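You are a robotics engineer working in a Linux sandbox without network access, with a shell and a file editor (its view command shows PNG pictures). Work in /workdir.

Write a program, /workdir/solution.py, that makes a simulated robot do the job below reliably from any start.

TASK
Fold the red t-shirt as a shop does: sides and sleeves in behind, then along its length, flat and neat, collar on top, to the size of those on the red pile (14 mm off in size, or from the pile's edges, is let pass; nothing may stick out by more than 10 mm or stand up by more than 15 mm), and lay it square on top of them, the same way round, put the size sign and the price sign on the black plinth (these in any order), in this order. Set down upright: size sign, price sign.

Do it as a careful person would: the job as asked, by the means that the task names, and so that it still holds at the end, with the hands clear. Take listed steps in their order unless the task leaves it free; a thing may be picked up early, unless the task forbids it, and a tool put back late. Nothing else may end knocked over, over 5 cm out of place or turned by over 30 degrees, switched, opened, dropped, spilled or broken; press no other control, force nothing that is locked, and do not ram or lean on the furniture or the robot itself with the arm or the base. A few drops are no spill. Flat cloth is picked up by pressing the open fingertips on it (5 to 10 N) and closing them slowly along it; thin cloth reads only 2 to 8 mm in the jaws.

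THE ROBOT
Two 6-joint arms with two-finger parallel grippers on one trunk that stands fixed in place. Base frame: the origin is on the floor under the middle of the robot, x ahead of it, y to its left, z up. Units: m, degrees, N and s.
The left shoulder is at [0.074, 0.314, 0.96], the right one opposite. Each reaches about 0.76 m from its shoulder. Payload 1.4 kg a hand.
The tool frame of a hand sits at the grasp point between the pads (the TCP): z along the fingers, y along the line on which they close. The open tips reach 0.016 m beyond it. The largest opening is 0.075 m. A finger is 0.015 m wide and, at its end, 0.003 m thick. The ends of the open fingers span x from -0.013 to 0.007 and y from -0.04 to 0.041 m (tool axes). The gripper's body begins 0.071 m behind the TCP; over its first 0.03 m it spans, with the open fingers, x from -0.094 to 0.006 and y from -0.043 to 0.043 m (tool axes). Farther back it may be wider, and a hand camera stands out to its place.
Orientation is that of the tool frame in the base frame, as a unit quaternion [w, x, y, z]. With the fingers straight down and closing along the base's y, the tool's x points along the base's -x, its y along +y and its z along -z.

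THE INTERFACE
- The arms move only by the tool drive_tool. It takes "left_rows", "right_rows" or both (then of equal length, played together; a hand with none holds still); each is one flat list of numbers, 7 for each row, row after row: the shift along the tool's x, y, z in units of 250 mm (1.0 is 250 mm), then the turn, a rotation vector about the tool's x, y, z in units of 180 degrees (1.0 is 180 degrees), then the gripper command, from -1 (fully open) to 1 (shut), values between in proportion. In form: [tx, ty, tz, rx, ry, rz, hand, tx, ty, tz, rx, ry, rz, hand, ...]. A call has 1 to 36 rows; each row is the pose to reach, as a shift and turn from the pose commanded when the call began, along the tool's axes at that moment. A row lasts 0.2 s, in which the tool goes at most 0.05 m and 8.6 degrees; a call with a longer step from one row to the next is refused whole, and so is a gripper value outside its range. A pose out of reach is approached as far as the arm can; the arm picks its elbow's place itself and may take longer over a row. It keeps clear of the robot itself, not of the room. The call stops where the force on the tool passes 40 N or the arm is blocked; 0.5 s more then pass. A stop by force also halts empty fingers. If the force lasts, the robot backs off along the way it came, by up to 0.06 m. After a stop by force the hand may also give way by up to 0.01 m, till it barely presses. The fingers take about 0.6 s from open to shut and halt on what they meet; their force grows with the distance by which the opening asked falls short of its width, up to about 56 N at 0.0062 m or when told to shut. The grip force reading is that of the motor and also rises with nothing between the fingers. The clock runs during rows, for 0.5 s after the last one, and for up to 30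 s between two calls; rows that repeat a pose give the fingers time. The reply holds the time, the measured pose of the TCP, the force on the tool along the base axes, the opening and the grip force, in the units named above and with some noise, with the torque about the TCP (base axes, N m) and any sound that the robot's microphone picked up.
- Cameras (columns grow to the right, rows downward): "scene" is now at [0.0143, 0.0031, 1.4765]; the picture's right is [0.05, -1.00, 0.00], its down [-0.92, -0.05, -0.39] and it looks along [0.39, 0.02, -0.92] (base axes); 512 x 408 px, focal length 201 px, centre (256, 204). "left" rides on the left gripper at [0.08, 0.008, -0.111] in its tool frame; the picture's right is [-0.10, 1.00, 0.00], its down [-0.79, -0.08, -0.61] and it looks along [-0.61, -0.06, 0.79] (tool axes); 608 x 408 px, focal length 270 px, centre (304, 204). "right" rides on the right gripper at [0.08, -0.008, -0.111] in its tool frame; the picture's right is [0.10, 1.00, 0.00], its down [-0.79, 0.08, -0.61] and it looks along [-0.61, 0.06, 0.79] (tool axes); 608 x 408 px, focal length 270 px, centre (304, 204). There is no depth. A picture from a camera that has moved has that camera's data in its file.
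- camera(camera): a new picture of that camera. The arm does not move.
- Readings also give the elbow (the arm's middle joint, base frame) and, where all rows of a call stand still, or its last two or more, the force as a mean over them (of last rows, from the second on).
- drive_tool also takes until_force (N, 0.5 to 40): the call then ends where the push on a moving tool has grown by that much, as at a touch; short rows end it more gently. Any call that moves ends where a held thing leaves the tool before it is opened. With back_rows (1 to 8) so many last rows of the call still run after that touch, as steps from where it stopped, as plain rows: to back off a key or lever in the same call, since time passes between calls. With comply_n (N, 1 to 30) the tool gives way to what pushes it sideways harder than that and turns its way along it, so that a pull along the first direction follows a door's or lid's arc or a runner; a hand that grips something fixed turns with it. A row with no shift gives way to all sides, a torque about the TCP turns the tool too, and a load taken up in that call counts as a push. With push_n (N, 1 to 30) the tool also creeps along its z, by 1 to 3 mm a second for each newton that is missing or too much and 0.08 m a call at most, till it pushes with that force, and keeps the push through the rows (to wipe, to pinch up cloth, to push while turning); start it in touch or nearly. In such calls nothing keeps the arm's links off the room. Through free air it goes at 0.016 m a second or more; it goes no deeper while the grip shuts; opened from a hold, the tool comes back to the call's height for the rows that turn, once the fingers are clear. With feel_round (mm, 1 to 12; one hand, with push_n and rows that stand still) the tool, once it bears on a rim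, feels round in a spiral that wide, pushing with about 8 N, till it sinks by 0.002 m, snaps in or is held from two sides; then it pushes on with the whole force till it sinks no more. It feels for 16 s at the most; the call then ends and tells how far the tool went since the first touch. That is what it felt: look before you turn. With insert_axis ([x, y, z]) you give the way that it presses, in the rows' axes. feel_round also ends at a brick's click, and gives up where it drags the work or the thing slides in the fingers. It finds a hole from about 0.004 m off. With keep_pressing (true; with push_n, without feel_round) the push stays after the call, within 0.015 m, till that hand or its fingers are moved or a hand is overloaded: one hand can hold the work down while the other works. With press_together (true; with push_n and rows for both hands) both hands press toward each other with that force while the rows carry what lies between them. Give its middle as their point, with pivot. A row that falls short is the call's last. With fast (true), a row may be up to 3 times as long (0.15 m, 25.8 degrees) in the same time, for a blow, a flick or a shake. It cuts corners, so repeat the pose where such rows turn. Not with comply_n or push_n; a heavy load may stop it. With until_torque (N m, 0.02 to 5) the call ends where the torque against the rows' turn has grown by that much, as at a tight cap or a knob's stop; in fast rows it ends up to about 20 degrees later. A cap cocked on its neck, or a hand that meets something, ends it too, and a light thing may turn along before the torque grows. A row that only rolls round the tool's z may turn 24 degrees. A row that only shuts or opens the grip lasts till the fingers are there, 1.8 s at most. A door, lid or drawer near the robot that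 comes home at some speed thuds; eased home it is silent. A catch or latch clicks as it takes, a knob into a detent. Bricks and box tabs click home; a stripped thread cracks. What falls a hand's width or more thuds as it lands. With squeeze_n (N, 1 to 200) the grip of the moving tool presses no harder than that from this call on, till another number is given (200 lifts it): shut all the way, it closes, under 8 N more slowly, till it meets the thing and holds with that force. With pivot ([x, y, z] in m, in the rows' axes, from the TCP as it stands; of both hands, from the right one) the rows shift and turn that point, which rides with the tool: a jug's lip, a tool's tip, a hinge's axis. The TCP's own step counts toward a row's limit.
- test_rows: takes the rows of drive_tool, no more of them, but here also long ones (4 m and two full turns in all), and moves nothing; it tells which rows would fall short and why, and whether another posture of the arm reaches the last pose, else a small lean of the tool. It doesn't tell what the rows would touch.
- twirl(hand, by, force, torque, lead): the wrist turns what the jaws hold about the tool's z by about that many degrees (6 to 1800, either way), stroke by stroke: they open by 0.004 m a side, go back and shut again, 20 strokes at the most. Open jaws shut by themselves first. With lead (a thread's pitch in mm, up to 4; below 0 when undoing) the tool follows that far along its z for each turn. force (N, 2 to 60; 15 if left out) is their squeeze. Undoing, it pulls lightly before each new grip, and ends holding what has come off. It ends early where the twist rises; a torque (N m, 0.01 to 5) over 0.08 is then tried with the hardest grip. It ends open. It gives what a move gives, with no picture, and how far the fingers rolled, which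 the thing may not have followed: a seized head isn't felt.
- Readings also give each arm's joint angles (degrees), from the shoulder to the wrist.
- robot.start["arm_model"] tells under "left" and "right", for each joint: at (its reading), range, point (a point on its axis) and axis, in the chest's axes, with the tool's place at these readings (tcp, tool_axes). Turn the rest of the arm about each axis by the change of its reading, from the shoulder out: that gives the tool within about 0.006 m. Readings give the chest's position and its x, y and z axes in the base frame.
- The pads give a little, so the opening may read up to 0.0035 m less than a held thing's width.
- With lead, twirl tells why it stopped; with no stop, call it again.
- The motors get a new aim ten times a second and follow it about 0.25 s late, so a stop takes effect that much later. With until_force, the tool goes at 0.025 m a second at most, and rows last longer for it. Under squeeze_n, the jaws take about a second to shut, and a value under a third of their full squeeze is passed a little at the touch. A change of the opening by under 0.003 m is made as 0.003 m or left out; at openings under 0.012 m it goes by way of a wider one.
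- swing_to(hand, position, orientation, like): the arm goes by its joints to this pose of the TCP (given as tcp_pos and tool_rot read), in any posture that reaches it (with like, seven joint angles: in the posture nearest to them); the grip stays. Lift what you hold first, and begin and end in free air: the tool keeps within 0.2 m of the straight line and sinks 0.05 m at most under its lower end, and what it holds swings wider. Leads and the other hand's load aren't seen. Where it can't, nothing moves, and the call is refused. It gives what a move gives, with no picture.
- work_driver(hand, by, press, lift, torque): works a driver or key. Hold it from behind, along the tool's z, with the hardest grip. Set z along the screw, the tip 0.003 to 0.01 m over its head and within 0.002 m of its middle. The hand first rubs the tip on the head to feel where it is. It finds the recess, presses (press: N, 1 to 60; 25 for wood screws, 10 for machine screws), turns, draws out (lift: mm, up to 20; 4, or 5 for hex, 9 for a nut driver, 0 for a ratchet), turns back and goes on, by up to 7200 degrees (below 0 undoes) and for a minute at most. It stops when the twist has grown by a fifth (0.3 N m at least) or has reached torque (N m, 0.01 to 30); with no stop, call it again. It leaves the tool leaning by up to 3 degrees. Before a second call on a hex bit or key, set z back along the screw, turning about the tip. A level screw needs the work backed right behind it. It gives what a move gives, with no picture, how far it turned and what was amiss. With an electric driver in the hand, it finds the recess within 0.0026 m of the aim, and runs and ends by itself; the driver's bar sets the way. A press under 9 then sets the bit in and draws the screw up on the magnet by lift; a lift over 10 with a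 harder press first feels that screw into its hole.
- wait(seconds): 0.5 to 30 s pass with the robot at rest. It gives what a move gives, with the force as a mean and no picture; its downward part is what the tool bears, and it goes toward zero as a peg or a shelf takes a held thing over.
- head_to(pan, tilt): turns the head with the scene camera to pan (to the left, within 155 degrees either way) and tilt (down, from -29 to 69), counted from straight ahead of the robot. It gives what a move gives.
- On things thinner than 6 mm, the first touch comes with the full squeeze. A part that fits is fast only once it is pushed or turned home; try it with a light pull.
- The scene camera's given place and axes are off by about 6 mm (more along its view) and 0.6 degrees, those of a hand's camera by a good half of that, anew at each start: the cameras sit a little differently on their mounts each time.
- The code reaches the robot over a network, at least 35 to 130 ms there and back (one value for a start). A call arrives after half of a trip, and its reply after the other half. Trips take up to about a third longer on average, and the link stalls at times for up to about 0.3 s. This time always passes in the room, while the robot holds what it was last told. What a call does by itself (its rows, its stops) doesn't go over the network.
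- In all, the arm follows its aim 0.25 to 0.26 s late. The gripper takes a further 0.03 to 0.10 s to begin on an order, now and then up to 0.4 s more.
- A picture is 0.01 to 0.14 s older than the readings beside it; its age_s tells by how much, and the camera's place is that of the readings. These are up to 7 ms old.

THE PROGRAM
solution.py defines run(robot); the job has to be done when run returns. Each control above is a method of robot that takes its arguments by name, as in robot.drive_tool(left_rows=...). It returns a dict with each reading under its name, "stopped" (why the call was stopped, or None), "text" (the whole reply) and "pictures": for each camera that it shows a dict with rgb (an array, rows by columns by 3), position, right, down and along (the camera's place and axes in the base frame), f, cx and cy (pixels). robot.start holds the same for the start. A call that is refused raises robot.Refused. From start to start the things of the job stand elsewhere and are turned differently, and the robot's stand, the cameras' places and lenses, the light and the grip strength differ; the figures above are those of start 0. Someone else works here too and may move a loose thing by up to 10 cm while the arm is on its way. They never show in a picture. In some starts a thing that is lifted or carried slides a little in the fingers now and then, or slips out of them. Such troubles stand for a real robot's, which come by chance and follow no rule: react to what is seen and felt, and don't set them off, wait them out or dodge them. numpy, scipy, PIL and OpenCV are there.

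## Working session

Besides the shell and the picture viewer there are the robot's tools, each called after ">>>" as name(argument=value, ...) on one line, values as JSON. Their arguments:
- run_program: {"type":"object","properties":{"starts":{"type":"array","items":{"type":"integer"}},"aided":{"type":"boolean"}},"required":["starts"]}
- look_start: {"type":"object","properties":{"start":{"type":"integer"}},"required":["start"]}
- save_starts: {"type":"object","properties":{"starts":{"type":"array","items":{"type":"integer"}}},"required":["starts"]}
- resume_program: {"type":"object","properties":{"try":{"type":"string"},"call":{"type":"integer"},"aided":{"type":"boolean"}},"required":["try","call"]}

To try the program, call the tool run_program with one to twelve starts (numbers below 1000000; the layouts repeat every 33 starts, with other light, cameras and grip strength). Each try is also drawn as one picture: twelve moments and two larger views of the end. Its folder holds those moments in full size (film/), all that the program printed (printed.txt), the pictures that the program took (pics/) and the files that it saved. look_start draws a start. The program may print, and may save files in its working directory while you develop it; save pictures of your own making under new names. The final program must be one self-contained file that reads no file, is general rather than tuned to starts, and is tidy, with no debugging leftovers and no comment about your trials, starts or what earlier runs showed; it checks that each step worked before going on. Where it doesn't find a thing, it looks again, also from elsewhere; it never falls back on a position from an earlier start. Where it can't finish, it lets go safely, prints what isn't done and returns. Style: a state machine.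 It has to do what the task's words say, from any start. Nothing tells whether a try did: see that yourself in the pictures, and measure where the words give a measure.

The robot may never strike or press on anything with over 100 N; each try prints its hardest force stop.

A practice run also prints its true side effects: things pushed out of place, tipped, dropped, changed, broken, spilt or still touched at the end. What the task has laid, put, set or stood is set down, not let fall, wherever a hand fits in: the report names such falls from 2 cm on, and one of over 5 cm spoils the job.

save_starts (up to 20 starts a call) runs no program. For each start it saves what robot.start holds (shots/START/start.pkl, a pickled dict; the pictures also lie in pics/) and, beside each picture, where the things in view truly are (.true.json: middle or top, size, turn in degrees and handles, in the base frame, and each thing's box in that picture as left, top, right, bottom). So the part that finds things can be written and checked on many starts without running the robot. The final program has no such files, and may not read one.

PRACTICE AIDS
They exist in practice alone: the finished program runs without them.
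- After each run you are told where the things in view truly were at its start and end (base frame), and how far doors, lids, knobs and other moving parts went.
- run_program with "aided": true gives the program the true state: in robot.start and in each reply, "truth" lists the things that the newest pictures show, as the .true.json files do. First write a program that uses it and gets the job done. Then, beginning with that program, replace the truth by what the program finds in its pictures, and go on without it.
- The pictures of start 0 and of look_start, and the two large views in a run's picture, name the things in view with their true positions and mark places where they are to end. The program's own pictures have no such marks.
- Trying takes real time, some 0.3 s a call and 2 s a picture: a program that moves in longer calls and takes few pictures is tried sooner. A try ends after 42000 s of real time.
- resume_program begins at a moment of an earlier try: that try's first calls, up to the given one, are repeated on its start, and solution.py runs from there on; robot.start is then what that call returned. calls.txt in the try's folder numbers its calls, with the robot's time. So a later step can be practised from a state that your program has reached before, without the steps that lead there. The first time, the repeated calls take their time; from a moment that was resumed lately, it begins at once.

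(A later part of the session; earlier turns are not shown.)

View /workdir/dev/m.png

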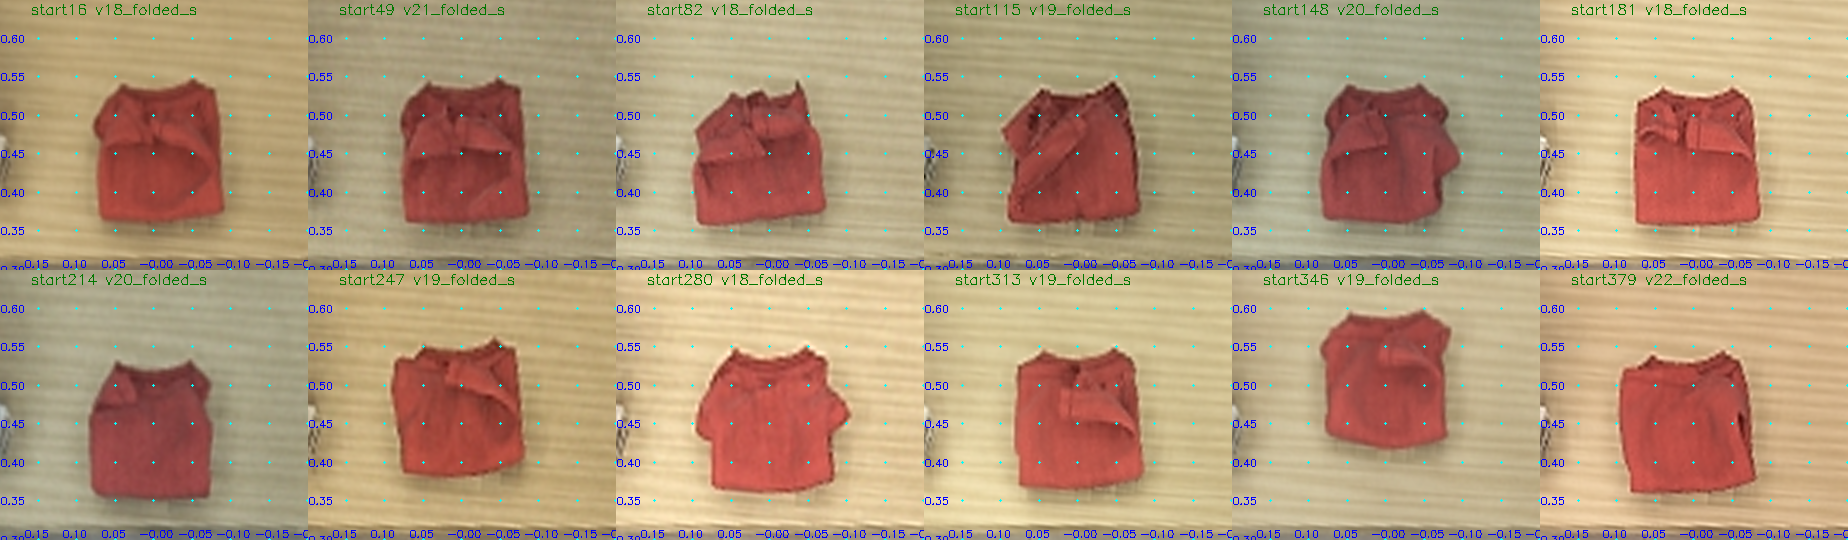

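```bash
cd /workdir; ls; ls src dev runs | head -120; wc -l src/* dev/*.py
```

```text
__pycache__
dev
pics
runs
shots
solution.py
src
start0
dev:
b.sh
cal.py
cal2.py
cal3.py
cal4.py
dbg.py
e1.py
e2.py
e3.py
e4.py
e5.py
e6.py
e7.py
handerr.py
kin.py
lib0.py
list.py
m.png
m2.png
mont.py
ortho.py
prep.pkl
t1.py
tips.py
tmpl.py
v.py
views.pkl

runs:
002_start1
004_start0
005_start2
006_start10
006_start15
006_start2
006_start29
007_start10
007_start2
007_start29
008_start10
008_start12
008_start15
008_start2
008_start27
008_start29
008_start3
008_start30
009_start115
009_start148
009_start16
009_start181
009_start214
009_start247
009_start280
009_start313
009_start346
009_start379
009_start49
009_start82
010_start115
010_start148
010_start16
010_start181
010_start214
010_start247
010_start280
010_start313
010_start346
010_start379
010_start49
010_start82
011_start115
011_start148
011_start16
011_start181
011_start214
011_start247
011_start280
011_start313
011_start346
011_start379
011_start49
011_start82

src:
a_geom.py
b_view.py
c_cal.py
d_arms.py
e_fold.py
  157 src/a_geom.py
  116 src/b_view.py
  133 src/c_cal.py
  128 src/d_arms.py
  107 src/e_fold.py
   47 dev/cal.py
   26 dev/cal2.py
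   45 dev/cal3.py
   53 dev/cal4.py
   80 dev/dbg.py
   25 dev/e1.py
   38 dev/e2.py
   22 dev/e3.py
   47 dev/e4.py
   69 dev/e5.py
   75 dev/e6.py
   58 dev/e7.py
   39 dev/handerr.py
   18 dev/kin.py
  131 dev/lib0.py
   14 dev/list.py
   16 dev/mont.py
   27 dev/ortho.py
   25 dev/t1.py
   21 dev/tips.py
   25 dev/tmpl.py
   16 dev/v.py
 1558 total
```

```bash
cd /workdir; cat src/a_geom.py src/b_view.py
```

```text
import cv2
import numpy as np
from scipy import ndimage, stats
from scipy.spatial.transform import Rotation

# ---------------------------------------------------------------- geometry

HANDS = ("left", "right")
SIGN = {"left": 1, "right": -1}
UP = np.array([0.0, 0.0, 1.0])
TABLE = 0.74  # height of the table top in the calibrated frame
TIP = np.array([0.003, 0.0, 0.016])  # middle of the fingertips, tool frame
FULL_OPEN = 0.075
UPPER_ARM, FOREARM, WRIST, HAND, FINGER_OFFSET = 0.264, 0.2522, 0.074, 0.1663, 0.044
ELBOW_OFFSET = 13.76


class Failed(Exception):
    """A step did not work."""


def vec(*values):
    return np.array(values, float)


def unit(v):
    return v / np.linalg.norm(v)


def wrap(angle, period=360):
    return (angle + period / 2) % period - period / 2


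def bearing(v):
    return np.degrees(np.arctan2(v[1], v[0]))


def turn(axis, degrees):
    return Rotation.from_euler(axis, degrees, degrees=True).as_matrix()


def exp_turn(rotvec):
    return Rotation.from_rotvec(rotvec).as_matrix()


def log_turn(matrix):
    return Rotation.from_matrix(matrix).as_rotvec()


def attitude(yaw, tilt=0.0, side=0.0):
    """Fingers down and closing across the heading `yaw`, leaning ahead by `tilt` and to the left by `side`."""
    return turn("z", yaw) @ turn("y", -tilt) @ turn("x", side) @ np.diag([-1.0, 1.0, -1.0])


class Frame:
    """A place and a heading on the table: u runs along the heading, v to its left."""

    def __init__(self, origin, yaw):
        self.origin = vec(origin[0], origin[1], TABLE)
        self.yaw = yaw
        self.axes = turn("z", yaw)

    def at(self, u, v, z=0.0):
        return self.origin + self.axes @ vec(u, v, z)

    def local(self, points):
        return (np.asarray(points)[..., :2] - self.origin[:2]) @ self.axes[:2, :2]

    def world(self, points):
        return np.asarray(points) @ self.axes[:2, :2].T + self.origin[:2]

    def moved(self, u, v, yaw=0.0):
        return Frame(self.at(u, v), self.yaw + yaw)


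def arm_base(hand):
    return vec(0.06, 0.3 * SIGN[hand], 0.9602)


class Posture:
    """The arm's elbow-up posture for a pose of the TCP."""

    def __init__(self, hand, pos, rot):
        self.pos, self.rot, self.base = pos, rot, arm_base(hand)
        fingers = rot[:, 2]
        self.cuff = pos - HAND * fingers - FINGER_OFFSET * rot[:, 0]
        swing = bearing(self.cuff - self.base)
        out, self.across, _ = turn("z", swing).T
        pitch = np.arctan2(fingers[2], fingers @ out)
        link = out * np.cos(pitch) + UP * np.sin(pitch)
        self.wrist = self.cuff - WRIST * link
        self.shoulder = self.base + 0.02 * out
        ahead, above = (self.wrist - self.shoulder) @ out, self.wrist[2] - self.shoulder[2]
        span = np.hypot(ahead, above)
        bend = np.arccos(np.clip((span**2 - UPPER_ARM**2 - FOREARM**2) / (2 * UPPER_ARM * FOREARM), -1, 1))
        rise = np.arctan2(above, ahead) + np.arctan2(FOREARM * np.sin(bend), UPPER_ARM + FOREARM * np.cos(bend))
        self.elbow = self.shoulder + UPPER_ARM * (out * np.cos(rise) + UP * np.sin(rise))
        self.pivot = np.cross(self.across, link)
        roll = np.arctan2(rot[:, 0] @ np.cross(fingers, self.pivot), rot[:, 0] @ self.pivot)
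        sway = np.arcsin(np.clip(fingers @ self.across, -1, 1))
        lean, fold = 90 - np.degrees(rise), np.degrees(bend) + ELBOW_OFFSET
        self.joints = vec(swing, lean, fold, 90 - lean - fold - np.degrees(pitch), np.degrees(sway), np.degrees(roll))
        self.slack = UPPER_ARM + FOREARM - span

    def reachable(self, slack=0.012):
        return self.slack >= slack and bool(np.all(np.abs(self.joints) <= (140, 112, 168, 84, 75, 113)))

    def error_model(self):
        """How the true pose (shift, turn) follows from joint offsets, sag under gravity and a shift of the base."""
        axes = np.array([UP, self.across, self.across, self.across, -self.pivot, self.rot[:, 2]])
        points = np.array([self.base, self.shoulder, self.elbow, self.wrist, self.cuff, self.cuff])
        jacobian = np.vstack([np.cross(axes, self.pos - points).T, axes.T])
        centres = [(self.shoulder + self.elbow) / 2, (self.elbow + self.wrist) / 2, (self.wrist + self.cuff) / 2,
                   self.cuff + 0.06 * self.rot[:, 2]]
        masses = (1.3, 1.0, 0.45, 1.1)
        load = [sum(m * axes[j] @ np.cross(c - points[j], -9.8 * UP) for c, m in zip(centres[j - 1:], masses[j - 1:]))
                for j in range(1, 5)]
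        return np.hstack([jacobian, jacobian[:, 1:5] * load / (10, 5, 1, 0.3), np.eye(6)[:, :3]])


def forward(hand, joints):
    """The pose of the TCP for the joint angles of a Posture."""
    swing, lean, fold, pitch, sway, roll = joints
    rot = turn("z", swing)
    pos = arm_base(hand) + 0.02 * rot[:, 0]
    for angle, length in ((lean, UPPER_ARM), (fold - ELBOW_OFFSET, FOREARM), (pitch + ELBOW_OFFSET, WRIST)):
        rot = rot @ turn("y", angle)
        pos = pos + length * rot[:, 2]
    rot = rot @ turn("x", -sway) @ turn("z", roll)
    return pos + rot @ vec(FINGER_OFFSET, 0, HAND), rot


def reachable(hand, tip, rot, slack=0.012):
    return Posture(hand, tip - rot @ TIP, rot).reachable(slack)


def lean_to_reach(hand, tip, rot, axis=None, most=50, slack=0.014):
    """`rot` leaned as little as needed to reach `tip`: about `axis`, or else straight away from the shoulder."""
    away = np.cross(unit((tip - arm_base(hand)) * (1, 1, 0)), UP)
    axis = away if axis is None else axis * np.sign(axis @ away)
    for angle in np.radians(np.arange(0, most + 0.1, 0.5)):
        leaned = exp_turn(axis * angle) @ rot
        if reachable(hand, tip, leaned, slack):
            return leaned
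    raise Failed(f"the {hand} hand can't reach {np.round(tip, 2)}")


def polygon_offsets(points, polygon):
    """Each point's signed offset from the nearest side of a polygon, that side's normal, and the distance."""
    sides = np.roll(polygon, -1, 0) - polygon
    rel = points[:, None] - polygon
    rel = rel - np.clip((rel * sides).sum(-1) / (sides**2).sum(-1), 0, 1)[..., None] * sides
    nearest = np.linalg.norm(rel, axis=-1).argmin(1)
    rel = rel[np.arange(len(points)), nearest]
    normals = (sides[:, ::-1] * (-1, 1) / np.linalg.norm(sides, axis=1, keepdims=True))[nearest]
    return (rel * normals).sum(1), normals, np.linalg.norm(rel, axis=1)


# ---------------------------------------------------------------- pictures

class View:
    """A picture and the pose of its camera."""

    def __init__(self, picture):
        self.rgb = np.ascontiguousarray(picture["rgb"])
        self.origin = np.array(picture["position"], float)
        axes = np.column_stack([picture["right"], picture["down"], picture["along"]])
        self.axes = Rotation.from_matrix(axes).as_matrix()
        self.focal = picture["f"]
        self.centre = vec(picture["cx"], picture["cy"]) - 0.5

    def corrected(self, mount, error=np.zeros(6), about=np.zeros(3)):
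        """The view with its carrier moved by `error` about a point, and the camera moved by `mount` on it."""
        view = object.__new__(View)
        view.__dict__.update(self.__dict__)
        twist = exp_turn(error[3:])
        axes = twist @ self.axes
        view.origin = about + error[:3] + twist @ (self.origin - about) + axes @ mount[:3]
        view.axes = axes @ exp_turn(mount[3:])
        return view

    def project(self, points):
        local = (points - self.origin) @ self.axes
        return self.centre + self.focal * local[..., :2] / np.maximum(local[..., 2:], 1e-6)

    def rays(self, pixels):
        plane = (np.asarray(pixels, float) - self.centre) / self.focal
        return np.concatenate([plane, np.ones_like(plane[..., :1])], -1) @ self.axes.T

    def lift(self, pixels, height):
        """The points at `height` over the table that the pixels show."""
        rays = self.rays(pixels)
        return self.origin + rays * (TABLE + height - self.origin[2]) / np.minimum(rays[..., 2:], -1e-3)

    def sample(self, image, points):
        pixels = self.project(points).astype(np.float32)
        return cv2.remap(image, pixels[..., 0], pixels[..., 1], cv2.INTER_LINEAR)

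    def redness(self):
        rgb = self.rgb.astype(np.float32)
        return (rgb[..., 0] - rgb[..., 1]) / (rgb[..., 0] + rgb[..., 1] + 10)

    def red_mask(self):
        """Red cloth; the yellow sign is told from it by its lack of blue."""
        rgb = cv2.GaussianBlur(self.rgb, (0, 0), 0.7).astype(np.float32)
        red, green, blue = np.moveaxis(rgb, -1, 0)
        return ((red - green) / (red + green + 10) > 0.25) & (green - blue < red - green)

    def cloth_edges(self):
        """The border between red cloth and the bare table, to a fraction of a pixel."""
        redness, mask = self.redness(), self.red_mask()
        contours = cv2.findContours(mask.astype(np.uint8), cv2.RETR_EXTERNAL, cv2.CHAIN_APPROX_NONE)[0]
        pixels = np.vstack([np.zeros((0, 2), int)] + [c[:, 0] for c in contours if len(c) > 60])
        smooth = cv2.GaussianBlur(redness, (0, 0), 1.2)
        inward = np.column_stack([cv2.Sobel(smooth, cv2.CV_32F, *d)[pixels[:, 1], pixels[:, 0]]
                                  for d in ((1, 0), (0, 1))])
        inward /= np.linalg.norm(inward, axis=1, keepdims=True) + 1e-9
        line = (pixels[:, None] + np.arange(-5, 5.1, 0.25)[:, None] * inward[:, None]).T[::-1]
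        profile = ndimage.map_coordinates(redness, line, order=1, cval=np.nan)
        bright = ndimage.map_coordinates(self.rgb[..., 0].astype(np.float32), line, order=1)
        low, high = profile[:6].mean(0), profile[-6:].mean(0)
        shift = 5.125 - 0.25 * np.clip((profile - low) / (high - low + 1e-6), 0, 1).sum(0)
        good = (high - low > 0.2) & (np.abs(shift) < 2.5) & (bright[:6].mean(0) > 0.8 * bright[-6:].mean(0))
        return (pixels + shift[:, None] * inward)[good]


def table_grid(step, height, xs=(0.1, 0.9), ys=(-0.8, 0.8)):
    x, y = np.meshgrid(np.arange(*xs, step), np.arange(*ys, step), indexing="ij")
    return np.stack([x, y, np.full_like(x, TABLE + height)], -1)


# Half the outline of the open t-shirt, from the middle of the hem to the middle of the collar.
HALF_SHIRT = np.array([(0, 134.6), (205.6, 133.8), (191, 170), (265, 214), (275, 200), (296.3, 162), (318.3, 114.5),
                       (344.4, 54.5), (354.5, 45.7), (345.8, 29.5), (342, 16)]) / 1000
SHIRT = np.vstack([HALF_SHIRT, [(0.341, 0)], HALF_SHIRT[::-1] * (1, -1)])
CLOTH = 0.002  # height of the flat shirt's edge


def off_cuffs(local):
    return (np.abs(local[:, 1]) < 0.165) | (local[:, 0] > 0.264)


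def fit_outline(points, frame, polygon, keep=None, scales=(0.01, 0.005, 0.002, 0.002)):
    """Moves `frame` till its polygon lies on the points; also gives how many of them lie on it."""
    for scale in np.repeat(scales, 3):
        local = frame.local(points)
        offset, normal, distance = polygon_offsets(local, polygon)
        weight = (distance < 5 * scale) / (1 + (offset / scale) ** 2) * (keep(local) if keep else 1)
        rows = np.column_stack([normal, normal[:, 1] * local[:, 0] - normal[:, 0] * local[:, 1]])
        step = np.linalg.solve(rows.T @ (rows * weight[:, None]) + np.diag([0.1, 0.1, 0.001]),
                               rows.T @ (weight * offset))
        frame = frame.moved(step[0], step[1], np.degrees(step[2]))
    return frame, int((distance < 0.004).sum())


def find_open_shirt(view):
    """The frame of the open shirt: origin in the middle of the hem, heading to the collar."""
    step, half, middle = 0.005, 55, vec(0.18, 0)
    grid = table_grid(step, CLOTH, xs=(0.0, 1.0))
    red = view.sample(view.red_mask().astype(np.float32), grid)
    best = (0.0, None)
    for yaw in range(-45, 46, 3):
        inside = np.zeros((2 * half + 1,) * 2, np.uint8)
        corners = Frame((0, 0), yaw).world(SHIRT - middle) / step + half
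        cv2.fillPoly(inside, [np.round(corners[:, ::-1]).astype(np.int32)], 1)
        kernel = 2.0 * inside - cv2.dilate(inside, np.ones((7, 7)))
        score = cv2.filter2D(red, -1, kernel.astype(np.float32) / inside.sum(), borderType=cv2.BORDER_CONSTANT)
        if score.max() > best[0]:
            best = (score.max(), Frame(grid[np.unravel_index(score.argmax(), score.shape)], yaw).moved(*-middle))
    if best[0] < 0.75:
        raise Failed("no open red t-shirt in view")
    return fit_outline(view.lift(view.cloth_edges(), CLOTH), best[1], SHIRT, off_cuffs)[0]
```

```bash
cd /workdir; cat src/c_cal.py src/d_arms.py
```

```text
# ---------------------------------------------------------------- calibration

ARM_MEAN = np.r_[0, -0.02, 0.005, 0, 0, 0, 0.014, 0.004, 0.008, 0.003, 0, 0, 0]
ARM_SPREAD = np.r_[0.012, 0.012, 0.012, 0.04, 0.04, 0.06, 0.006, 0.005, 0.005, 0.003, 0.003, 0.003, 0.006]
MOUNT_SPREAD = np.r_[0.004, 0.004, 0.006, 0.006, 0.006, 0.006]
HAND_CAMERA = vec(0.08, 0, -0.111)
FINGER_ENDS = np.array([(0.006, -0.039, 0.0155), (0.006, 0.039, 0.0155)])


def mount_model(view, about):
    """How a camera's shift and turn on its mount move the view, as a shift of `about` and a turn."""
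    return np.block([[view.axes, np.cross(view.axes.T, about - view.origin).T], [np.zeros((3, 3)), view.axes]])


def survey_poses(hand, shirt, count):
    """Poses from which the hand's camera sees the shirt, chosen to show the arm's errors best."""
    rng = np.random.default_rng(0)
    candidates = []
    for _ in range(1500):
        rot = attitude(rng.uniform(-130, 130), rng.uniform(-15, 45), rng.uniform(-30, 30))
        aim = shirt.at(rng.uniform(0.08, 0.22), rng.uniform(-0.06, 0.06))
        pos = aim - rot @ (vec(-0.35, 0, 0.94) * rng.uniform(0.2, 0.34) + HAND_CAMERA)
        posture = Posture(hand, pos, rot)
        if posture.reachable(0.02) and pos[2] > TABLE + 0.12 and min(pos[0], posture.cuff[0]) > 0.24:
            candidates.append((posture, posture.error_model() / vec(2, 2, 2, 8, 8, 8)[:, None] * 1000))
    if len(candidates) < count:
        raise Failed(f"the {hand} hand can't get a view of the t-shirt")
    known, chosen = np.diag(ARM_SPREAD**-2), []
    for _ in range(count):
        gains = [np.linalg.slogdet(known + model.T @ model)[1] for _, model in candidates]
        posture, model = candidates.pop(int(np.argmax(gains)))
        known += model.T @ model
        chosen.append(posture)
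    return sorted(chosen, key=lambda posture: posture.joints[5] * -SIGN[hand])


def find_finger_ends(views, expected):
    """The pixels of the open fingers' ends: the top of what stays dark in all the views."""
    still = np.percentile([view.rgb.max(-1) for view in views], 85, axis=0)
    found = []
    for column, row in np.round(expected).astype(int):
        patch = still[row - 30:row + 40, column - 25:column + 26]
        labels, _ = ndimage.label(patch < (patch.min() + np.median(patch[:10])) / 2)
        rows, columns = np.nonzero(labels == np.bincount(labels[labels > 0]).argmax())
        found.append((column - 25 + columns[rows <= rows.min() + 1].mean(), row - 30 + rows.min() - 0.5))
    return np.array(found)


class Calibration:
    """Where hands and cameras truly are, given the readings."""

    def __init__(self):
        self.arm = {hand: ARM_MEAN.copy() for hand in HANDS}
        self.mount = {camera: np.zeros(6) for camera in HANDS + ("scene",)}

    def error(self, hand, pos, rot):
        return Posture(hand, pos, rot).error_model() @ self.arm[hand]

    def to_true(self, hand, pos, rot):
        error = self.error(hand, pos, rot)
        return pos + error[:3], exp_turn(error[3:]) @ rot

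    def to_read(self, hand, pos, rot):
        read = pos, rot
        for _ in range(3):
            error = self.error(hand, *read)
            read = pos - error[:3], exp_turn(-error[3:]) @ rot
        return read

    def view(self, camera, view, pose):
        if camera == "scene":
            return view.corrected(self.mount[camera])
        return view.corrected(self.mount[camera], self.error(camera, *pose), pose[0])

    def fit(self, shots, shirt):
        """Adjusts all errors till every shot (camera, view, pose) shows the open shirt in one place.

        Gives the shirt's frame and the share of each shot's edge points that fit.
        """
        blocks = [self.arm["left"], self.mount["left"], self.arm["right"], self.mount["right"], self.mount["scene"]]
        columns = {"left": np.arange(19), "right": np.arange(19, 38), "scene": np.arange(38, 44)}
        mean = np.r_[ARM_MEAN, np.zeros(6), ARM_MEAN, np.zeros(12)]
        spread = np.r_[ARM_SPREAD, MOUNT_SPREAD, ARM_SPREAD, MOUNT_SPREAD, 0.015, 0.015, 0.02, 0.012, 0.012, 0.012]
        edges = [view.cloth_edges() for _, view, _ in shots]
        edges = [e[::len(e) // 250 + 1] for e in edges]
        fingers = {}
        for hand in HANDS:
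            own = [shot for shot in shots if shot[0] == hand]
            _, view, (pos, rot) = own[0]
            ends = pos + FINGER_ENDS @ rot.T
            fingers[hand] = view, ends, find_finger_ends([shot[1] for shot in own], view.project(ends))

        for scale in (20, 15, 10, 6, 4, 2, 1.5, 1, 0.7, 0.7, 0.7, 0.7):
            normal = np.diag(np.r_[spread**-2, 1, 1, 1])
            pull = np.r_[(mean - np.concatenate(blocks)) / spread**2, 0, 0, 0]
            shares = []
            for (camera, raw, pose), pixels in zip(shots, edges):
                view = self.view(camera, raw, pose)
                points = view.lift(pixels, CLOTH)
                local = shirt.local(points)
                offset, outward, distance = polygon_offsets(local, SHIRT)
                rays = points - view.origin
                slope = outward @ shirt.axes[:, :2].T
                slope[:, 2] = -(slope * rays).sum(1) / rays[:, 2]
                about = view.origin if pose is None else pose[0]
                model = mount_model(view, about)
                if pose is not None:
                    model = np.hstack([Posture(camera, *pose).error_model(), model])
                rows = np.zeros((len(points), 47))
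                rows[:, columns[camera]] = np.hstack([slope, np.cross(points - about, slope)]) @ model
                rows[:, 44:] = np.column_stack([-outward, outward[:, 0] * local[:, 1] - outward[:, 1] * local[:, 0]])
                per_metre = view.focal / (rays @ view.axes[:, 2]) / np.linalg.norm(slope, axis=1)
                near = (distance < 0.04) & off_cuffs(local)
                weight = 0.1 * near * per_metre**2 / (1 + (offset * per_metre / scale) ** 2)
                normal += rows.T @ (rows * weight[:, None])
                pull -= rows.T @ (weight * offset)
                shares.append((distance < 0.004).sum() / max(near.sum(), 30))
            for hand, (raw, ends, pixels) in fingers.items():
                miss = (raw.corrected(self.mount[hand]).project(ends) - pixels).ravel()
                rows = np.zeros((4, 47))
                for k, nudge in enumerate(np.eye(6) * 1e-4):
                    nudged = (raw.corrected(self.mount[hand] + nudge).project(ends) - pixels).ravel()
                    rows[:, columns[hand][13 + k]] = (nudged - miss) / 1e-4
                weight = 1 / (1 + (np.abs(miss).max() / (3 * scale + 3)) ** 2)
                normal += weight * rows.T @ rows
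                pull -= weight * rows.T @ miss
            step = np.linalg.solve(normal, pull)
            for block, change in zip(blocks, np.split(step, (13, 19, 32, 38, 44))):
                block += change
            shirt = shirt.moved(step[44], step[45], np.degrees(step[46]))
        return shirt, np.array(shares)


# ---------------------------------------------------------------- arms

ROW_SECONDS, ROW_SHIFT, ROW_TURN, MAX_ROWS = 0.2, 0.045, 7.5, 36
PARK = vec(65, 15, 85, 78, 0, 0)


class Arms:
    """Moves the fingertips in the calibrated frame."""

    def __init__(self, robot):
        self.robot = robot
        self.calibration = Calibration()
        self.reading = robot.wait(seconds=0.5)
        self.aim = {hand: self.read_pose(hand) for hand in HANDS}
        self.opening = {hand: self.width(hand) for hand in HANDS}

    def read_pose(self, hand):
        w, x, y, z = self.reading[hand + "_tool_rot"]
        return np.array(self.reading[hand + "_tcp_pos"], float), Rotation.from_quat([x, y, z, w]).as_matrix()

    def width(self, hand):
        return self.reading[hand + "_gripper_width"]

    def tip(self, hand, pose=None):
        """Where the fingertips are, and the tool's attitude."""
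        pos, rot = self.calibration.to_true(hand, *(pose or self.read_pose(hand)))
        return pos + rot @ TIP, rot

    def target(self, hand):
        """Where the fingertips were last sent."""
        return self.tip(hand, self.aim[hand])

    def shot(self, camera):
        view = View(self.robot.camera(camera=camera)["pictures"][camera])
        return camera, view, None if camera == "scene" else self.read_pose(camera)

    def look(self, camera):
        return self.calibration.view(*self.shot(camera))

    def play(self, hand, rows, **options):
        """Plays rows of (position, attitude, opening), given as the readings count them."""
        while rows:
            part, rows = rows[:MAX_ROWS], rows[MAX_ROWS:]
            start, axes = self.aim[hand]
            numbers = [np.r_[(pos - start) @ axes / 0.25, log_turn(axes.T @ rot) / np.pi,
                             np.clip(1 - 2 * opening / FULL_OPEN, -1, 1)] for pos, rot, opening in part]
            self.reading = self.robot.drive_tool(**{hand + "_rows": np.concatenate(numbers).tolist()}, **options)
            self.aim[hand], self.opening[hand] = part[-1][:2], part[-1][2]
            if self.reading["stopped"] or not self.arrived(hand):
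                self.aim[hand] = self.read_pose(hand)
                return False
        return True

    def arrived(self, hand):
        """Whether the hand is near its aim, after some time to catch up."""
        for _ in range(3):
            (pos, rot), (aim, axes) = self.read_pose(hand), self.aim[hand]
            if np.linalg.norm(pos - aim) < 0.02 and np.linalg.norm(log_turn(rot.T @ axes)) < 0.12:
                return True
            self.reading = self.robot.wait(seconds=0.5)
        return False

    def follow(self, hand, poses, opening=None, speed=0.15, **options):
        """Takes the fingertips straight through poses of (tip, attitude); the opening changes on the way."""
        pos, rot = self.aim[hand]
        path = []
        for tip, next_rot in poses:
            next_pos, next_rot = self.calibration.to_read(hand, tip - next_rot @ TIP, next_rot)
            twist = log_turn(rot.T @ next_rot)
            count = int(np.ceil(max(np.linalg.norm(next_pos - pos) / min(speed * ROW_SECONDS, ROW_SHIFT),
                                    np.degrees(np.linalg.norm(twist)) / ROW_TURN, 1)))
            path += [(pos + (next_pos - pos) * f, rot @ exp_turn(twist * f)) for f in np.arange(1, count + 1) / count]
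            pos, rot = next_pos, next_rot
        first = self.opening[hand]
        openings = np.linspace(first, first if opening is None else opening, len(path) + 1)[1:]
        return self.play(hand, [(*pose, width) for pose, width in zip(path, openings)], **options)

    def move(self, hand, tip, rot=None, **options):
        return self.follow(hand, [(tip, self.target(hand)[1] if rot is None else rot)], **options)

    def trim(self, hand, tip, within=0.0015, **options):
        """Takes out what the soft joints fall short of `tip`."""
        for _ in range(3):
            miss = tip - self.tip(hand)[0]
            if np.linalg.norm(miss) < within:
                break
            self.move(hand, self.target(hand)[0] + np.clip(miss, -0.006, 0.006), **options)

    def hold_still(self, hand, rows, opening=None, **options):
        opening = self.opening[hand] if opening is None else opening
        return self.play(hand, [(*self.aim[hand], opening)] * rows, **options)

    def rise(self, hand, height, **options):
        """Lifts the fingertips to `height` over the table, leaning the hand where the arm is too short."""
        tip, rot = self.target(hand)
        steps = np.linspace(tip[2], max(tip[2], TABLE + height), 5)[1:]
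        tips = [vec(tip[0], tip[1], z) for z in steps]
        self.follow(hand, [(t, lean_to_reach(hand, t, rot, slack=0.013)) for t in tips], **options)

    def swing(self, hand, joints, opening=None):
        """Goes to a posture by the joints, keeping above the things on the table."""
        start = Posture(hand, *self.aim[hand]).joints
        ends = [self.aim[hand][0][2], forward(hand, joints)[0][2]]
        for count in range(2, 200):
            fractions = np.linspace(0, 1, count)
            poses = []
            for f in (fractions + 0.5 - 0.5 * np.cos(np.pi * fractions)) / 2:
                posture = start + (joints - start) * f
                while forward(hand, posture)[0][2] < min(min(ends) + 0.1 * np.sin(np.pi * f), TABLE + 0.16) - 0.002:
                    posture[1] -= 0.25
                poses.append(forward(hand, posture))
            if all(np.linalg.norm(a[0] - b[0]) < ROW_SHIFT and np.degrees(np.linalg.norm(log_turn(a[1].T @ b[1])))
                   < ROW_TURN for a, b in zip(poses, poses[1:])):
                break
        opening = self.opening[hand] if opening is None else opening
        if not self.play(hand, [(*pose, opening) for pose in poses[1:]]):
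            raise Failed(f"the {hand} arm was stopped on its way")

    def travel(self, hand, tip, rot, opening=None):
        posture = Posture(hand, *self.calibration.to_read(hand, tip - rot @ TIP, rot))
        if not posture.reachable(0.005):
            raise Failed(f"the {hand} hand can't reach {np.round(tip, 2)}")
        self.swing(hand, posture.joints, opening)

    def park(self, hand):
        self.swing(hand, PARK * (SIGN[hand], 1, 1, 1, 1, 1))
```

```bash
cd /workdir; cat src/e_fold.py dev/dbg.py dev/e7.py dev/b.sh
```

```text
# ---------------------------------------------------------------- folding

WIDTH, LENGTH = 0.163, 0.178
CUFF_LOW, CUFF_TOP = HALF_SHIRT[2], HALF_SHIRT[3]
CUFF_SLANT = bearing(CUFF_TOP - CUFF_LOW)
PINCH_OPENING = 0.03
HOLDS = 0.001  # the jaws read more than this with cloth between them
FOLD_EDGE = 0.005  # height of a fold's outermost line


def strip_outline(width):
    half = np.vstack([[(0, width / 2), (np.interp(width / 2, (0.0545, 0.1145), (0.3444, 0.3183)), width / 2)],
                      HALF_SHIRT[7:]])
    return np.vstack([half, [(0.341, 0)], half[::-1] * (1, -1)])


def fit_line(along, across):
    """Slope and offset of the line through most of the points, and the scatter of them all about it."""
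    if len(along) < 8:
        raise Failed("an edge of the t-shirt is hidden")
    slope, offset = stats.siegelslopes(across, along)
    return slope, offset, np.percentile(np.abs(across - slope * along - offset), 85)


def side_line(local, sign, span=(0.012, 0.15)):
    on_side = (local[:, 0] > span[0]) & (local[:, 0] < span[1]) & (np.abs(sign * local[:, 1] - 0.1) < 0.06)
    return fit_line(local[on_side, 0], sign * local[on_side, 1])


def least_tilt(hand, tip, yaw, slack=0.016):
    for tilt in range(48):
        if reachable(hand, tip, attitude(yaw, tilt), slack):
            return tilt
    raise Failed(f"the {hand} hand can't reach {np.round(tip, 2)}")


def pinch(arms, hand, edge, inward, rot, opening=PINCH_OPENING, depth=0.007):
    """Sets one fingertip on the cloth and one beside its edge, and draws the outer one to the inner one."""
    middle = edge + inward * (opening / 2 - 0.004)
    arms.travel(hand, middle + 0.05 * UP, rot, opening)
    arms.move(hand, middle + 0.008 * UP, rot, speed=0.08)
    arms.move(hand, middle - depth * UP, rot, speed=0.03)
    pos, axes = arms.aim[hand]
    arms.play(hand, [(pos + inward * opening / 2 * min(1.2 * shut, 1), axes, opening * (1 - shut))
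                     for shut in (0.18, 0.36, 0.54, 0.7, 1, 1)])
    return arms.width(hand) > HOLDS


def fold_side(arms, shirt, hand, width, arc=0.55, bow=0.015, first=(-0.008, 0.014), sweep=0.012, eyaw=-CUFF_SLANT):
    """Folds the hand's side over by its sleeve, till the shirt is `width` wide."""
    sign = SIGN[hand]
    cuff = shirt.at(*(CUFF_LOW + 0.3 * (CUFF_TOP - CUFF_LOW)) * (1, sign))
    yaw = shirt.yaw + sign * CUFF_SLANT
    rot = attitude(yaw, least_tilt(hand, cuff + 0.05 * UP, yaw))
    if not pinch(arms, hand, cuff, -sign * rot[:, 1], rot):
        raise Failed("pinch")

    def unmoved(local):
        own = sign * local[:, 1]
        return ((local[:, 0] < 0.004) | ((own > 0.12) & (local[:, 0] < 0.15))
                | ((own < 0.05) & (local[:, 0] > 0.33) & (own > -0.05))
                | ((own < 0.05) & off_cuffs(local) & (width > 0.2)))

    view = arms.look("scene")
    shirt = fit_outline(view.lift(view.cloth_edges(), CLOTH), shirt, SHIRT, unmoved, (0.005, 0.002, 0.002))[0]
    u, v = shirt.local(arms.tip(hand)[0]) * (1, sign)
    radius = v - WIDTH / 2
    goal = vec(u + first[0], WIDTH / 2 - radius + first[1])
    poses, tilt = [], least_tilt(hand, cuff, yaw)
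    for share in np.linspace(0, 1, 13)[1:]:
        over, up = (1 - np.cos(np.pi * share)) / 2, np.sin(np.pi * share)
        tip = shirt.at(u + (goal[0] - u) * share - bow * up, sign * (v + (goal[1] - v) * over),
                       arc * radius * up + 0.018 * share)
        yaw = shirt.yaw + sign * (CUFF_SLANT + (eyaw - CUFF_SLANT) * over)
        tilt = max(tilt, least_tilt(hand, tip, yaw, 0.016 + 0.012 * share))
        poses.append((tip, attitude(yaw, tilt)))
    arms.follow(hand, poses, speed=0.1)
    rot = poses[-1][1]

    for _ in range(4):
        view = arms.look("scene")
        local = shirt.local(view.lift(view.cloth_edges(), FOLD_EDGE))
        own, other = side_line(local, sign), side_line(local, -sign)
        slope, surplus = own[0] + other[0] - 0.01, own[1] + other[1] + 0.25 * (own[0] + other[0]) - width
        profile(arms, shirt, 'held', v=view); log('   slope %.3f surplus %.1f scatter %.1f' % (slope, surplus * 1000, own[2] * 1000), (shirt.local(arms.tip(hand)[0]) * (1, sign) - (u, WIDTH / 2 - radius)) * 1000)
        if own[2] > 0.004:
            raise Failed("the side did not turn over down to the hem")
        step = vec(np.clip(-0.14 * slope, -0.004, 0.012), np.clip(-1.5 * surplus, -0.025, 0))
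        if np.abs(step).max() < 0.003:
            break
        tip = arms.target(hand)[0] + shirt.axes @ vec(step[0], sign * step[1], 0)
        rot = lean_to_reach(hand, tip, rot, rot[:, 1])
        arms.move(hand, tip, rot, speed=0.04)
    smooth_out(arms, hand, -sign * rot[:, 1], sweep, 0.06)
    return shirt


def smooth_out(arms, hand, direction, height, stroke):
    """Lets go and brushes on over the cloth, which lays the pinched edge flat."""
    tip, rot = arms.target(hand)
    tip = tip + UP * (TABLE + height - arms.tip(hand)[0][2])
    arms.move(hand, tip, rot, opening=PINCH_OPENING)
    for _ in range(2):
        tip = tip + UP * np.clip(TABLE + height - arms.tip(hand)[0][2], -0.004, 0.004) + direction * stroke / 2
        arms.move(hand, tip, lean_to_reach(hand, tip, rot), speed=0.06)
    arms.rise(hand, 0.09)

# ======== development aids
import time, pickle
np.set_printoptions(precision=4,suppress=True,linewidth=170)
T0=time.time()
LOG=open('log.txt','w',buffering=1)
def log(*a): LOG.write(' '.join(str(x) for x in a)+'\n')
_play=Arms.play
NC=[0]; TEXT=[]
class Spy:
    def __init__(s,r): s.r=r
    def __getattr__(s,k):
        f=getattr(s.r,k)
        if k in('start','Refused'): return f
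        def g(**kw):
            NC[0]+=1; r=f(**kw)
            if k=='drive_tool': TEXT.append(r['text'])
            return r
        return g
_init=Arms.__init__
def init(self,robot): _init(self,Spy(robot))
Arms.__init__=init
def play(self,hand,rows,**o):
    want=rows[-1][0]
    TEXT.clear(); ok=_play(self,hand,rows,**o); l=self.reading; tip,R=self.tip(hand)
    extra=[x[:250] for x in '\n'.join(TEXT).split('\n') if x and not x.startswith(('left_','right_','chest','head','t:','left joints','right joints'))]
    log(f"  #{NC[0]} t={l['t']} {hand[0]} n={len(rows)} tip={((tip-UP*TABLE)*1000).round(1)} d={((self.read_pose(hand)[0]-want)*1000).round(0)} z={R[:,2].round(2)} F={l[hand+'_force']} w={l[hand+'_gripper_width']*1000:.1f} gf={l[hand+'_finger_force']} wall={time.time()-T0:.0f}",o or '',extra or '','' if ok else 'NOTOK')
    return ok
Arms.play=play
_shot=Arms.shot
NS=[0]
def snap(arms,cam,name):
    r=arms.robot.camera(camera=cam); v=arms.calibration.view(cam,View(r['pictures'][cam]),None if cam=='scene' else arms.read_pose(cam))
    keep(v,cam,name); arms.truth={t['name']:t for t in r.get('truth') or []}
    if cam=='scene' and 'red t-shirt' in arms.truth:
        t=arms.truth['red t-shirt']; log('   truth',t['centre'],'top',t['top_z'],t['own_corners'],t['neck'])
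    return v
def keep(v,cam,name):
    import json
    NS[0]+=1; f='v%02d_%s_%s'%(NS[0],name,cam[0]); cv2.imwrite(f+'.png',v.rgb[:,:,::-1])
    json.dump(dict(position=v.origin.tolist(),right=v.axes[:,0].tolist(),down=v.axes[:,1].tolist(),along=v.axes[:,2].tolist(),f=v.focal,cx=v.centre[0]+.5,cy=v.centre[1]+.5),open(f+'.json','w'))
    log('  pic',f)
def fr(F): return '(%.4f %.4f %.1f)'%(F.origin[0],F.origin[1],F.yaw)
def dump_cal(c): return repr({k:{h:[round(float(x),5) for x in v] for h,v in d.items()} for k,d in (('arm',c.arm),('mount',c.mount))})
def load_cal(arms,d):
    arms.calibration.arm={h:np.array(v) for h,v in d['arm'].items()}; arms.calibration.mount={h:np.array(v) for h,v in d['mount'].items()}
def calibrate(robot,n=8):
    arms=Arms(robot)
    for h in HANDS: arms.park(h)
    arms.reading=arms.robot.head_to(pan=-5,tilt=58)
    shots=[arms.shot('scene')]; shirt=find_open_shirt(shots[0][1]); log('shirt0',fr(shirt))
    for h in HANDS:
        for p in survey_poses(h,shirt,n):
            arms.swing(h,p.joints,FULL_OPEN); shots.append(arms.shot(h))
        arms.park(h)
    shirt,sh=arms.calibration.fit(shots,shirt); log('shirt',fr(shirt),sh.round(2)); log('CAL',dump_cal(arms.calibration))
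    return arms,shirt

import os
STARTS=[[0.2837, 0.5717, 0.9529, 0.2706, -0.0386, 0.9528], [0.2627, 0.465, 0.9527, 0.3092, -0.1258, 0.9528], [0.3018, 0.2535, 0.9526, 0.271, -0.038, 0.9523], [0.2418, 0.484, 0.9947, 0.3116, -0.1209, 0.9526], [0.2962, 0.5597, 0.9504, 0.3238, -0.0749, 0.9528], [0.3171, 0.2347, 0.9523, 0.2691, -0.0476, 0.9525], [0.2754, 0.446, 0.9517, 0.3596, -0.1631, 0.9527], [0.2704, 0.4466, 0.9771, 0.2535, -0.1001, 1.0156], [0.2689, 0.4486, 0.9746, 0.3356, -0.2083, 0.9916], [0.3613, 0.1593, 0.9524, 0.3097, -0.1227, 0.9523], [0.259, 0.4713, 0.9524, 0.3106, -0.1197, 0.9532], [0.2043, 0.5155, 1.0173, 0.2682, -0.053, 0.99], [0.1956, 0.523, 1.0189, 0.2735, -0.0126, 0.9526], [0.2599, 0.4667, 0.9851, 0.3187, -0.099, 0.9529], [0.3405, 0.5087, 0.9516, 0.2848, -0.1738, 1.0223], [0.2995, 0.1465, 1.0016, 0.2629, -0.0734, 0.9819], [0.3204, 0.2309, 0.9893, 0.2701, -0.0404, 0.9529], [0.3212, 0.2297, 0.989, 0.3132, -0.1143, 0.9528], [0.3161, 0.1073, 0.9526, 0.2579, -0.0879, 1.0172], [0.3075, 0.1316, 0.9526, 0.358, -0.1664, 0.9526], [0.2822, 0.4315, 1.0134, 0.3285, -0.2192, 0.9525], [0.2898, 0.1653, 0.9863, 0.2643, -0.0722, 1.0041], [0.3475, 0.1863, 0.9525, 0.3227, -0.0891, 0.9526], [0.3438, 0.1928, 0.9527, 0.3213, -0.0862, 0.9531], [0.239, 0.486, 1.0262, 0.2658, -0.0683, 0.9903], [0.2748, 0.4418, 1.0188, 0.3802, -0.2326, 0.9527], [0.3633, 0.4701, 0.9503, 0.306, -0.2498, 1.0243], [0.3579, 0.3735, 0.9525, 0.273, -0.0185, 0.9849], [0.3171, 0.1026, 0.9527, 0.349, -0.1812, 0.9528], [0.2882, 0.1679, 0.9993, 0.3263, -0.0739, 0.9526], [0.2307, 0.4991, 0.9758, 0.2691, -0.0456, 0.9523], [0.2215, 0.5039, 0.9752, 0.2713, -0.0271, 0.9526], [0.1927, 0.522, 1.0281, 0.2721, -0.0238, 0.9528]]
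def layout(robot):
    p=np.r_[robot.start['left_tcp_pos'],robot.start['right_tcp_pos']]
    return int(np.argmin(np.linalg.norm(np.array(STARTS)-p,axis=1)))
def number(): return int(os.getcwd().split('start')[-1])
def sideview(arms,hand,aim,yaw,name,dist=0.13,h=0.045):
    tip=aim-turn('z',yaw)[:,0]*dist+UP*h; rot=attitude(yaw,47)
    arms.travel(hand,tip+UP*0.07,rot,FULL_OPEN); arms.move(hand,tip,rot); v=snap(arms,hand,name); arms.move(hand,tip+UP*0.07,rot); return v

def profile(arms,shirt,name,cam='scene',v=None):
    v=v or snap(arms,cam,name); l=shirt.local(v.lift(v.cloth_edges(),0.005)); out=[]
    for s in (1,-1):
        row=[]
        for u in (0.02,0.07,0.12,0.17,0.22,0.27,0.31):
            m=(np.abs(l[:,0]-u)<0.012)&(l[:,1]*s>0.04)&(l[:,1]*s<0.16)
            row.append(np.median(l[m,1]*s)*1000 if m.sum()>2 else np.nan)
        out.append(row)
    out=np.array(out); f=lambda r:' '.join('%4.0f'%x for x in r)
    log('  PROF %-14s'%name,'L',f(out[0]),'| R',f(out[1]),'| W',f(out.sum(0)))
def look(self,cam): return snap(self,cam,'look')
Arms.look=look

def find_strip(arms,guess,keep=None):
    v=arms.look('scene'); pts=v.lift(v.cloth_edges(),FOLD_EDGE)
    f,n=fit_outline(pts,guess,strip_outline(WIDTH),keep); log('strip',fr(f),n,len(pts)); return f,v

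def overview(arms,F,name,u=0.17):
    tip=F.at(u-0.02,0.03,0.16); rot=attitude(F.yaw-25,least_tilt('left',tip,F.yaw-25)+2)
    arms.travel('left',tip,rot,FULL_OPEN); snap(arms,'left',name)

def fold_length(arms,strip,arc=0.6,pull=0.22,zpull=0.02,opening=0.03,zend=0.03,sweep=0.02,speed=0.1,arc1=None):
    log('LEN',{k:v for k,v in locals().items() if isinstance(v,(float,int,str,tuple))})
    hand='right'; yaw=strip.yaw+90; rot=attitude(yaw,0); ahead=strip.axes[:,0]
    if not pinch(arms,hand,strip.at(0,0),ahead,rot,opening): raise Failed('hem pinch')
    snap(arms,hand,'hem')
    u0=0.021+(opening-0.03)*0.8
    tip=arms.tip(hand)[0]; log(' g',strip.local(tip)); u0=strip.local(tip)[0]
    back=max(tip[0]-pull,0)
    arms.follow(hand,[(strip.at(u0-min(back,0.02),0,0.012),rot),(strip.at(u0-back,0,zpull),rot)],speed=0.08)
    strip,v=find_strip(arms,strip.moved(-back,0),lambda l:l[:,0]>0.15)
    uf=0.178; R=uf-u0; here=strip.local(arms.tip(hand)[0]); log(' here',here)
    goal=uf+R-0.03; poses=[]
    for sh in np.linspace(0,1,17)[1:]:
        over,up=(1-np.cos(np.pi*sh))/2,np.sin(np.pi*sh)
        a=arc if arc1 is None else arc1+(arc-arc1)*min(1,sh*1.5)
        tip=strip.at(here[0]+(goal-here[0])*over,here[1]*(1-over),a*R*up+zpull*(1-sh)+zend*sh)
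        poses.append((tip,lean_to_reach(hand,tip,attitude(strip.yaw+90,0),slack=0.016)))
    arms.follow(hand,poses[:8],speed=speed); snap(arms,'scene','mid'); snap(arms,'left','mid')
    arms.follow(hand,poses[8:],speed=speed); snap(arms,'left','end')
    rot=poses[-1][1]
    for _ in range(3):
        v=arms.look('scene'); l=strip.local(v.lift(v.cloth_edges(),0.008))
        m=(np.abs(l[:,1])<0.06)&(np.abs(l[:,0]-0.16)<0.06)
        sl,off,sc=fit_line(l[m,1],l[m,0]); log('   fold at %.1f slope %.3f scatter %.1f'%(off*1000,sl,sc*1000),strip.local(arms.tip(hand)[0]))
        step=vec(np.clip(1.7*(0.172-off),0,0.04),0)
        if step[0]<0.003: break
        tip=arms.target(hand)[0]+strip.axes@vec(*step,0); rot=lean_to_reach(hand,tip,rot); arms.move(hand,tip,rot,speed=0.05)
    smooth_out(arms,hand,strip.axes[:,0],sweep,0.05)
    arms.park(hand); profile(arms,strip,'folded')
    return strip

SV=[dict(),dict(arc=0.45),dict(bow=0.025),dict(first=(-0.012,0.02))]
VAR=[dict(),dict(arc=0.35),dict(arc=0.9),dict(arc=0.6,arc1=1.0),
     dict(arc=0.35,arc1=0.9),dict(opening=0.04),dict(zpull=0.06,arc=0.5),dict(speed=0.22),
     dict(arc=0.2,zend=0.035),dict(zend=0.045,sweep=0.03),dict(pull=0.26,arc=0.4),dict(arc=0.75,sweep=0.016)]
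def run(robot):
    k=number()//33
    arms,shirt=calibrate(robot)
    try:
        for hand,w,sw in (('left',WIDTH/2+0.1346,0.012),('right',WIDTH,0.015)):
            shirt=fold_side(arms,shirt,hand,w,sweep=sw,**SV[k%4]); arms.park(hand); profile(arms,shirt,hand+'done')
        strip,v=find_strip(arms,shirt)
        overview(arms,strip,'strip')
        tip=vec(0.42,0.21,TABLE+0.12); arms.travel('left',tip,attitude(-90,30))
        strip=fold_length(arms,strip,**VAR[k%12])
        snap(arms,'left','side')
        overview(arms,strip,'folded',0.26); arms.park('left')
    except Exception as e:
        import traceback; log(traceback.format_exc())
#!/bin/sh
cd /workdir; cat src/[a-x]_*.py dev/dbg.py "$@" > solution.py; python3 -m py_compile solution.py && echo built
```

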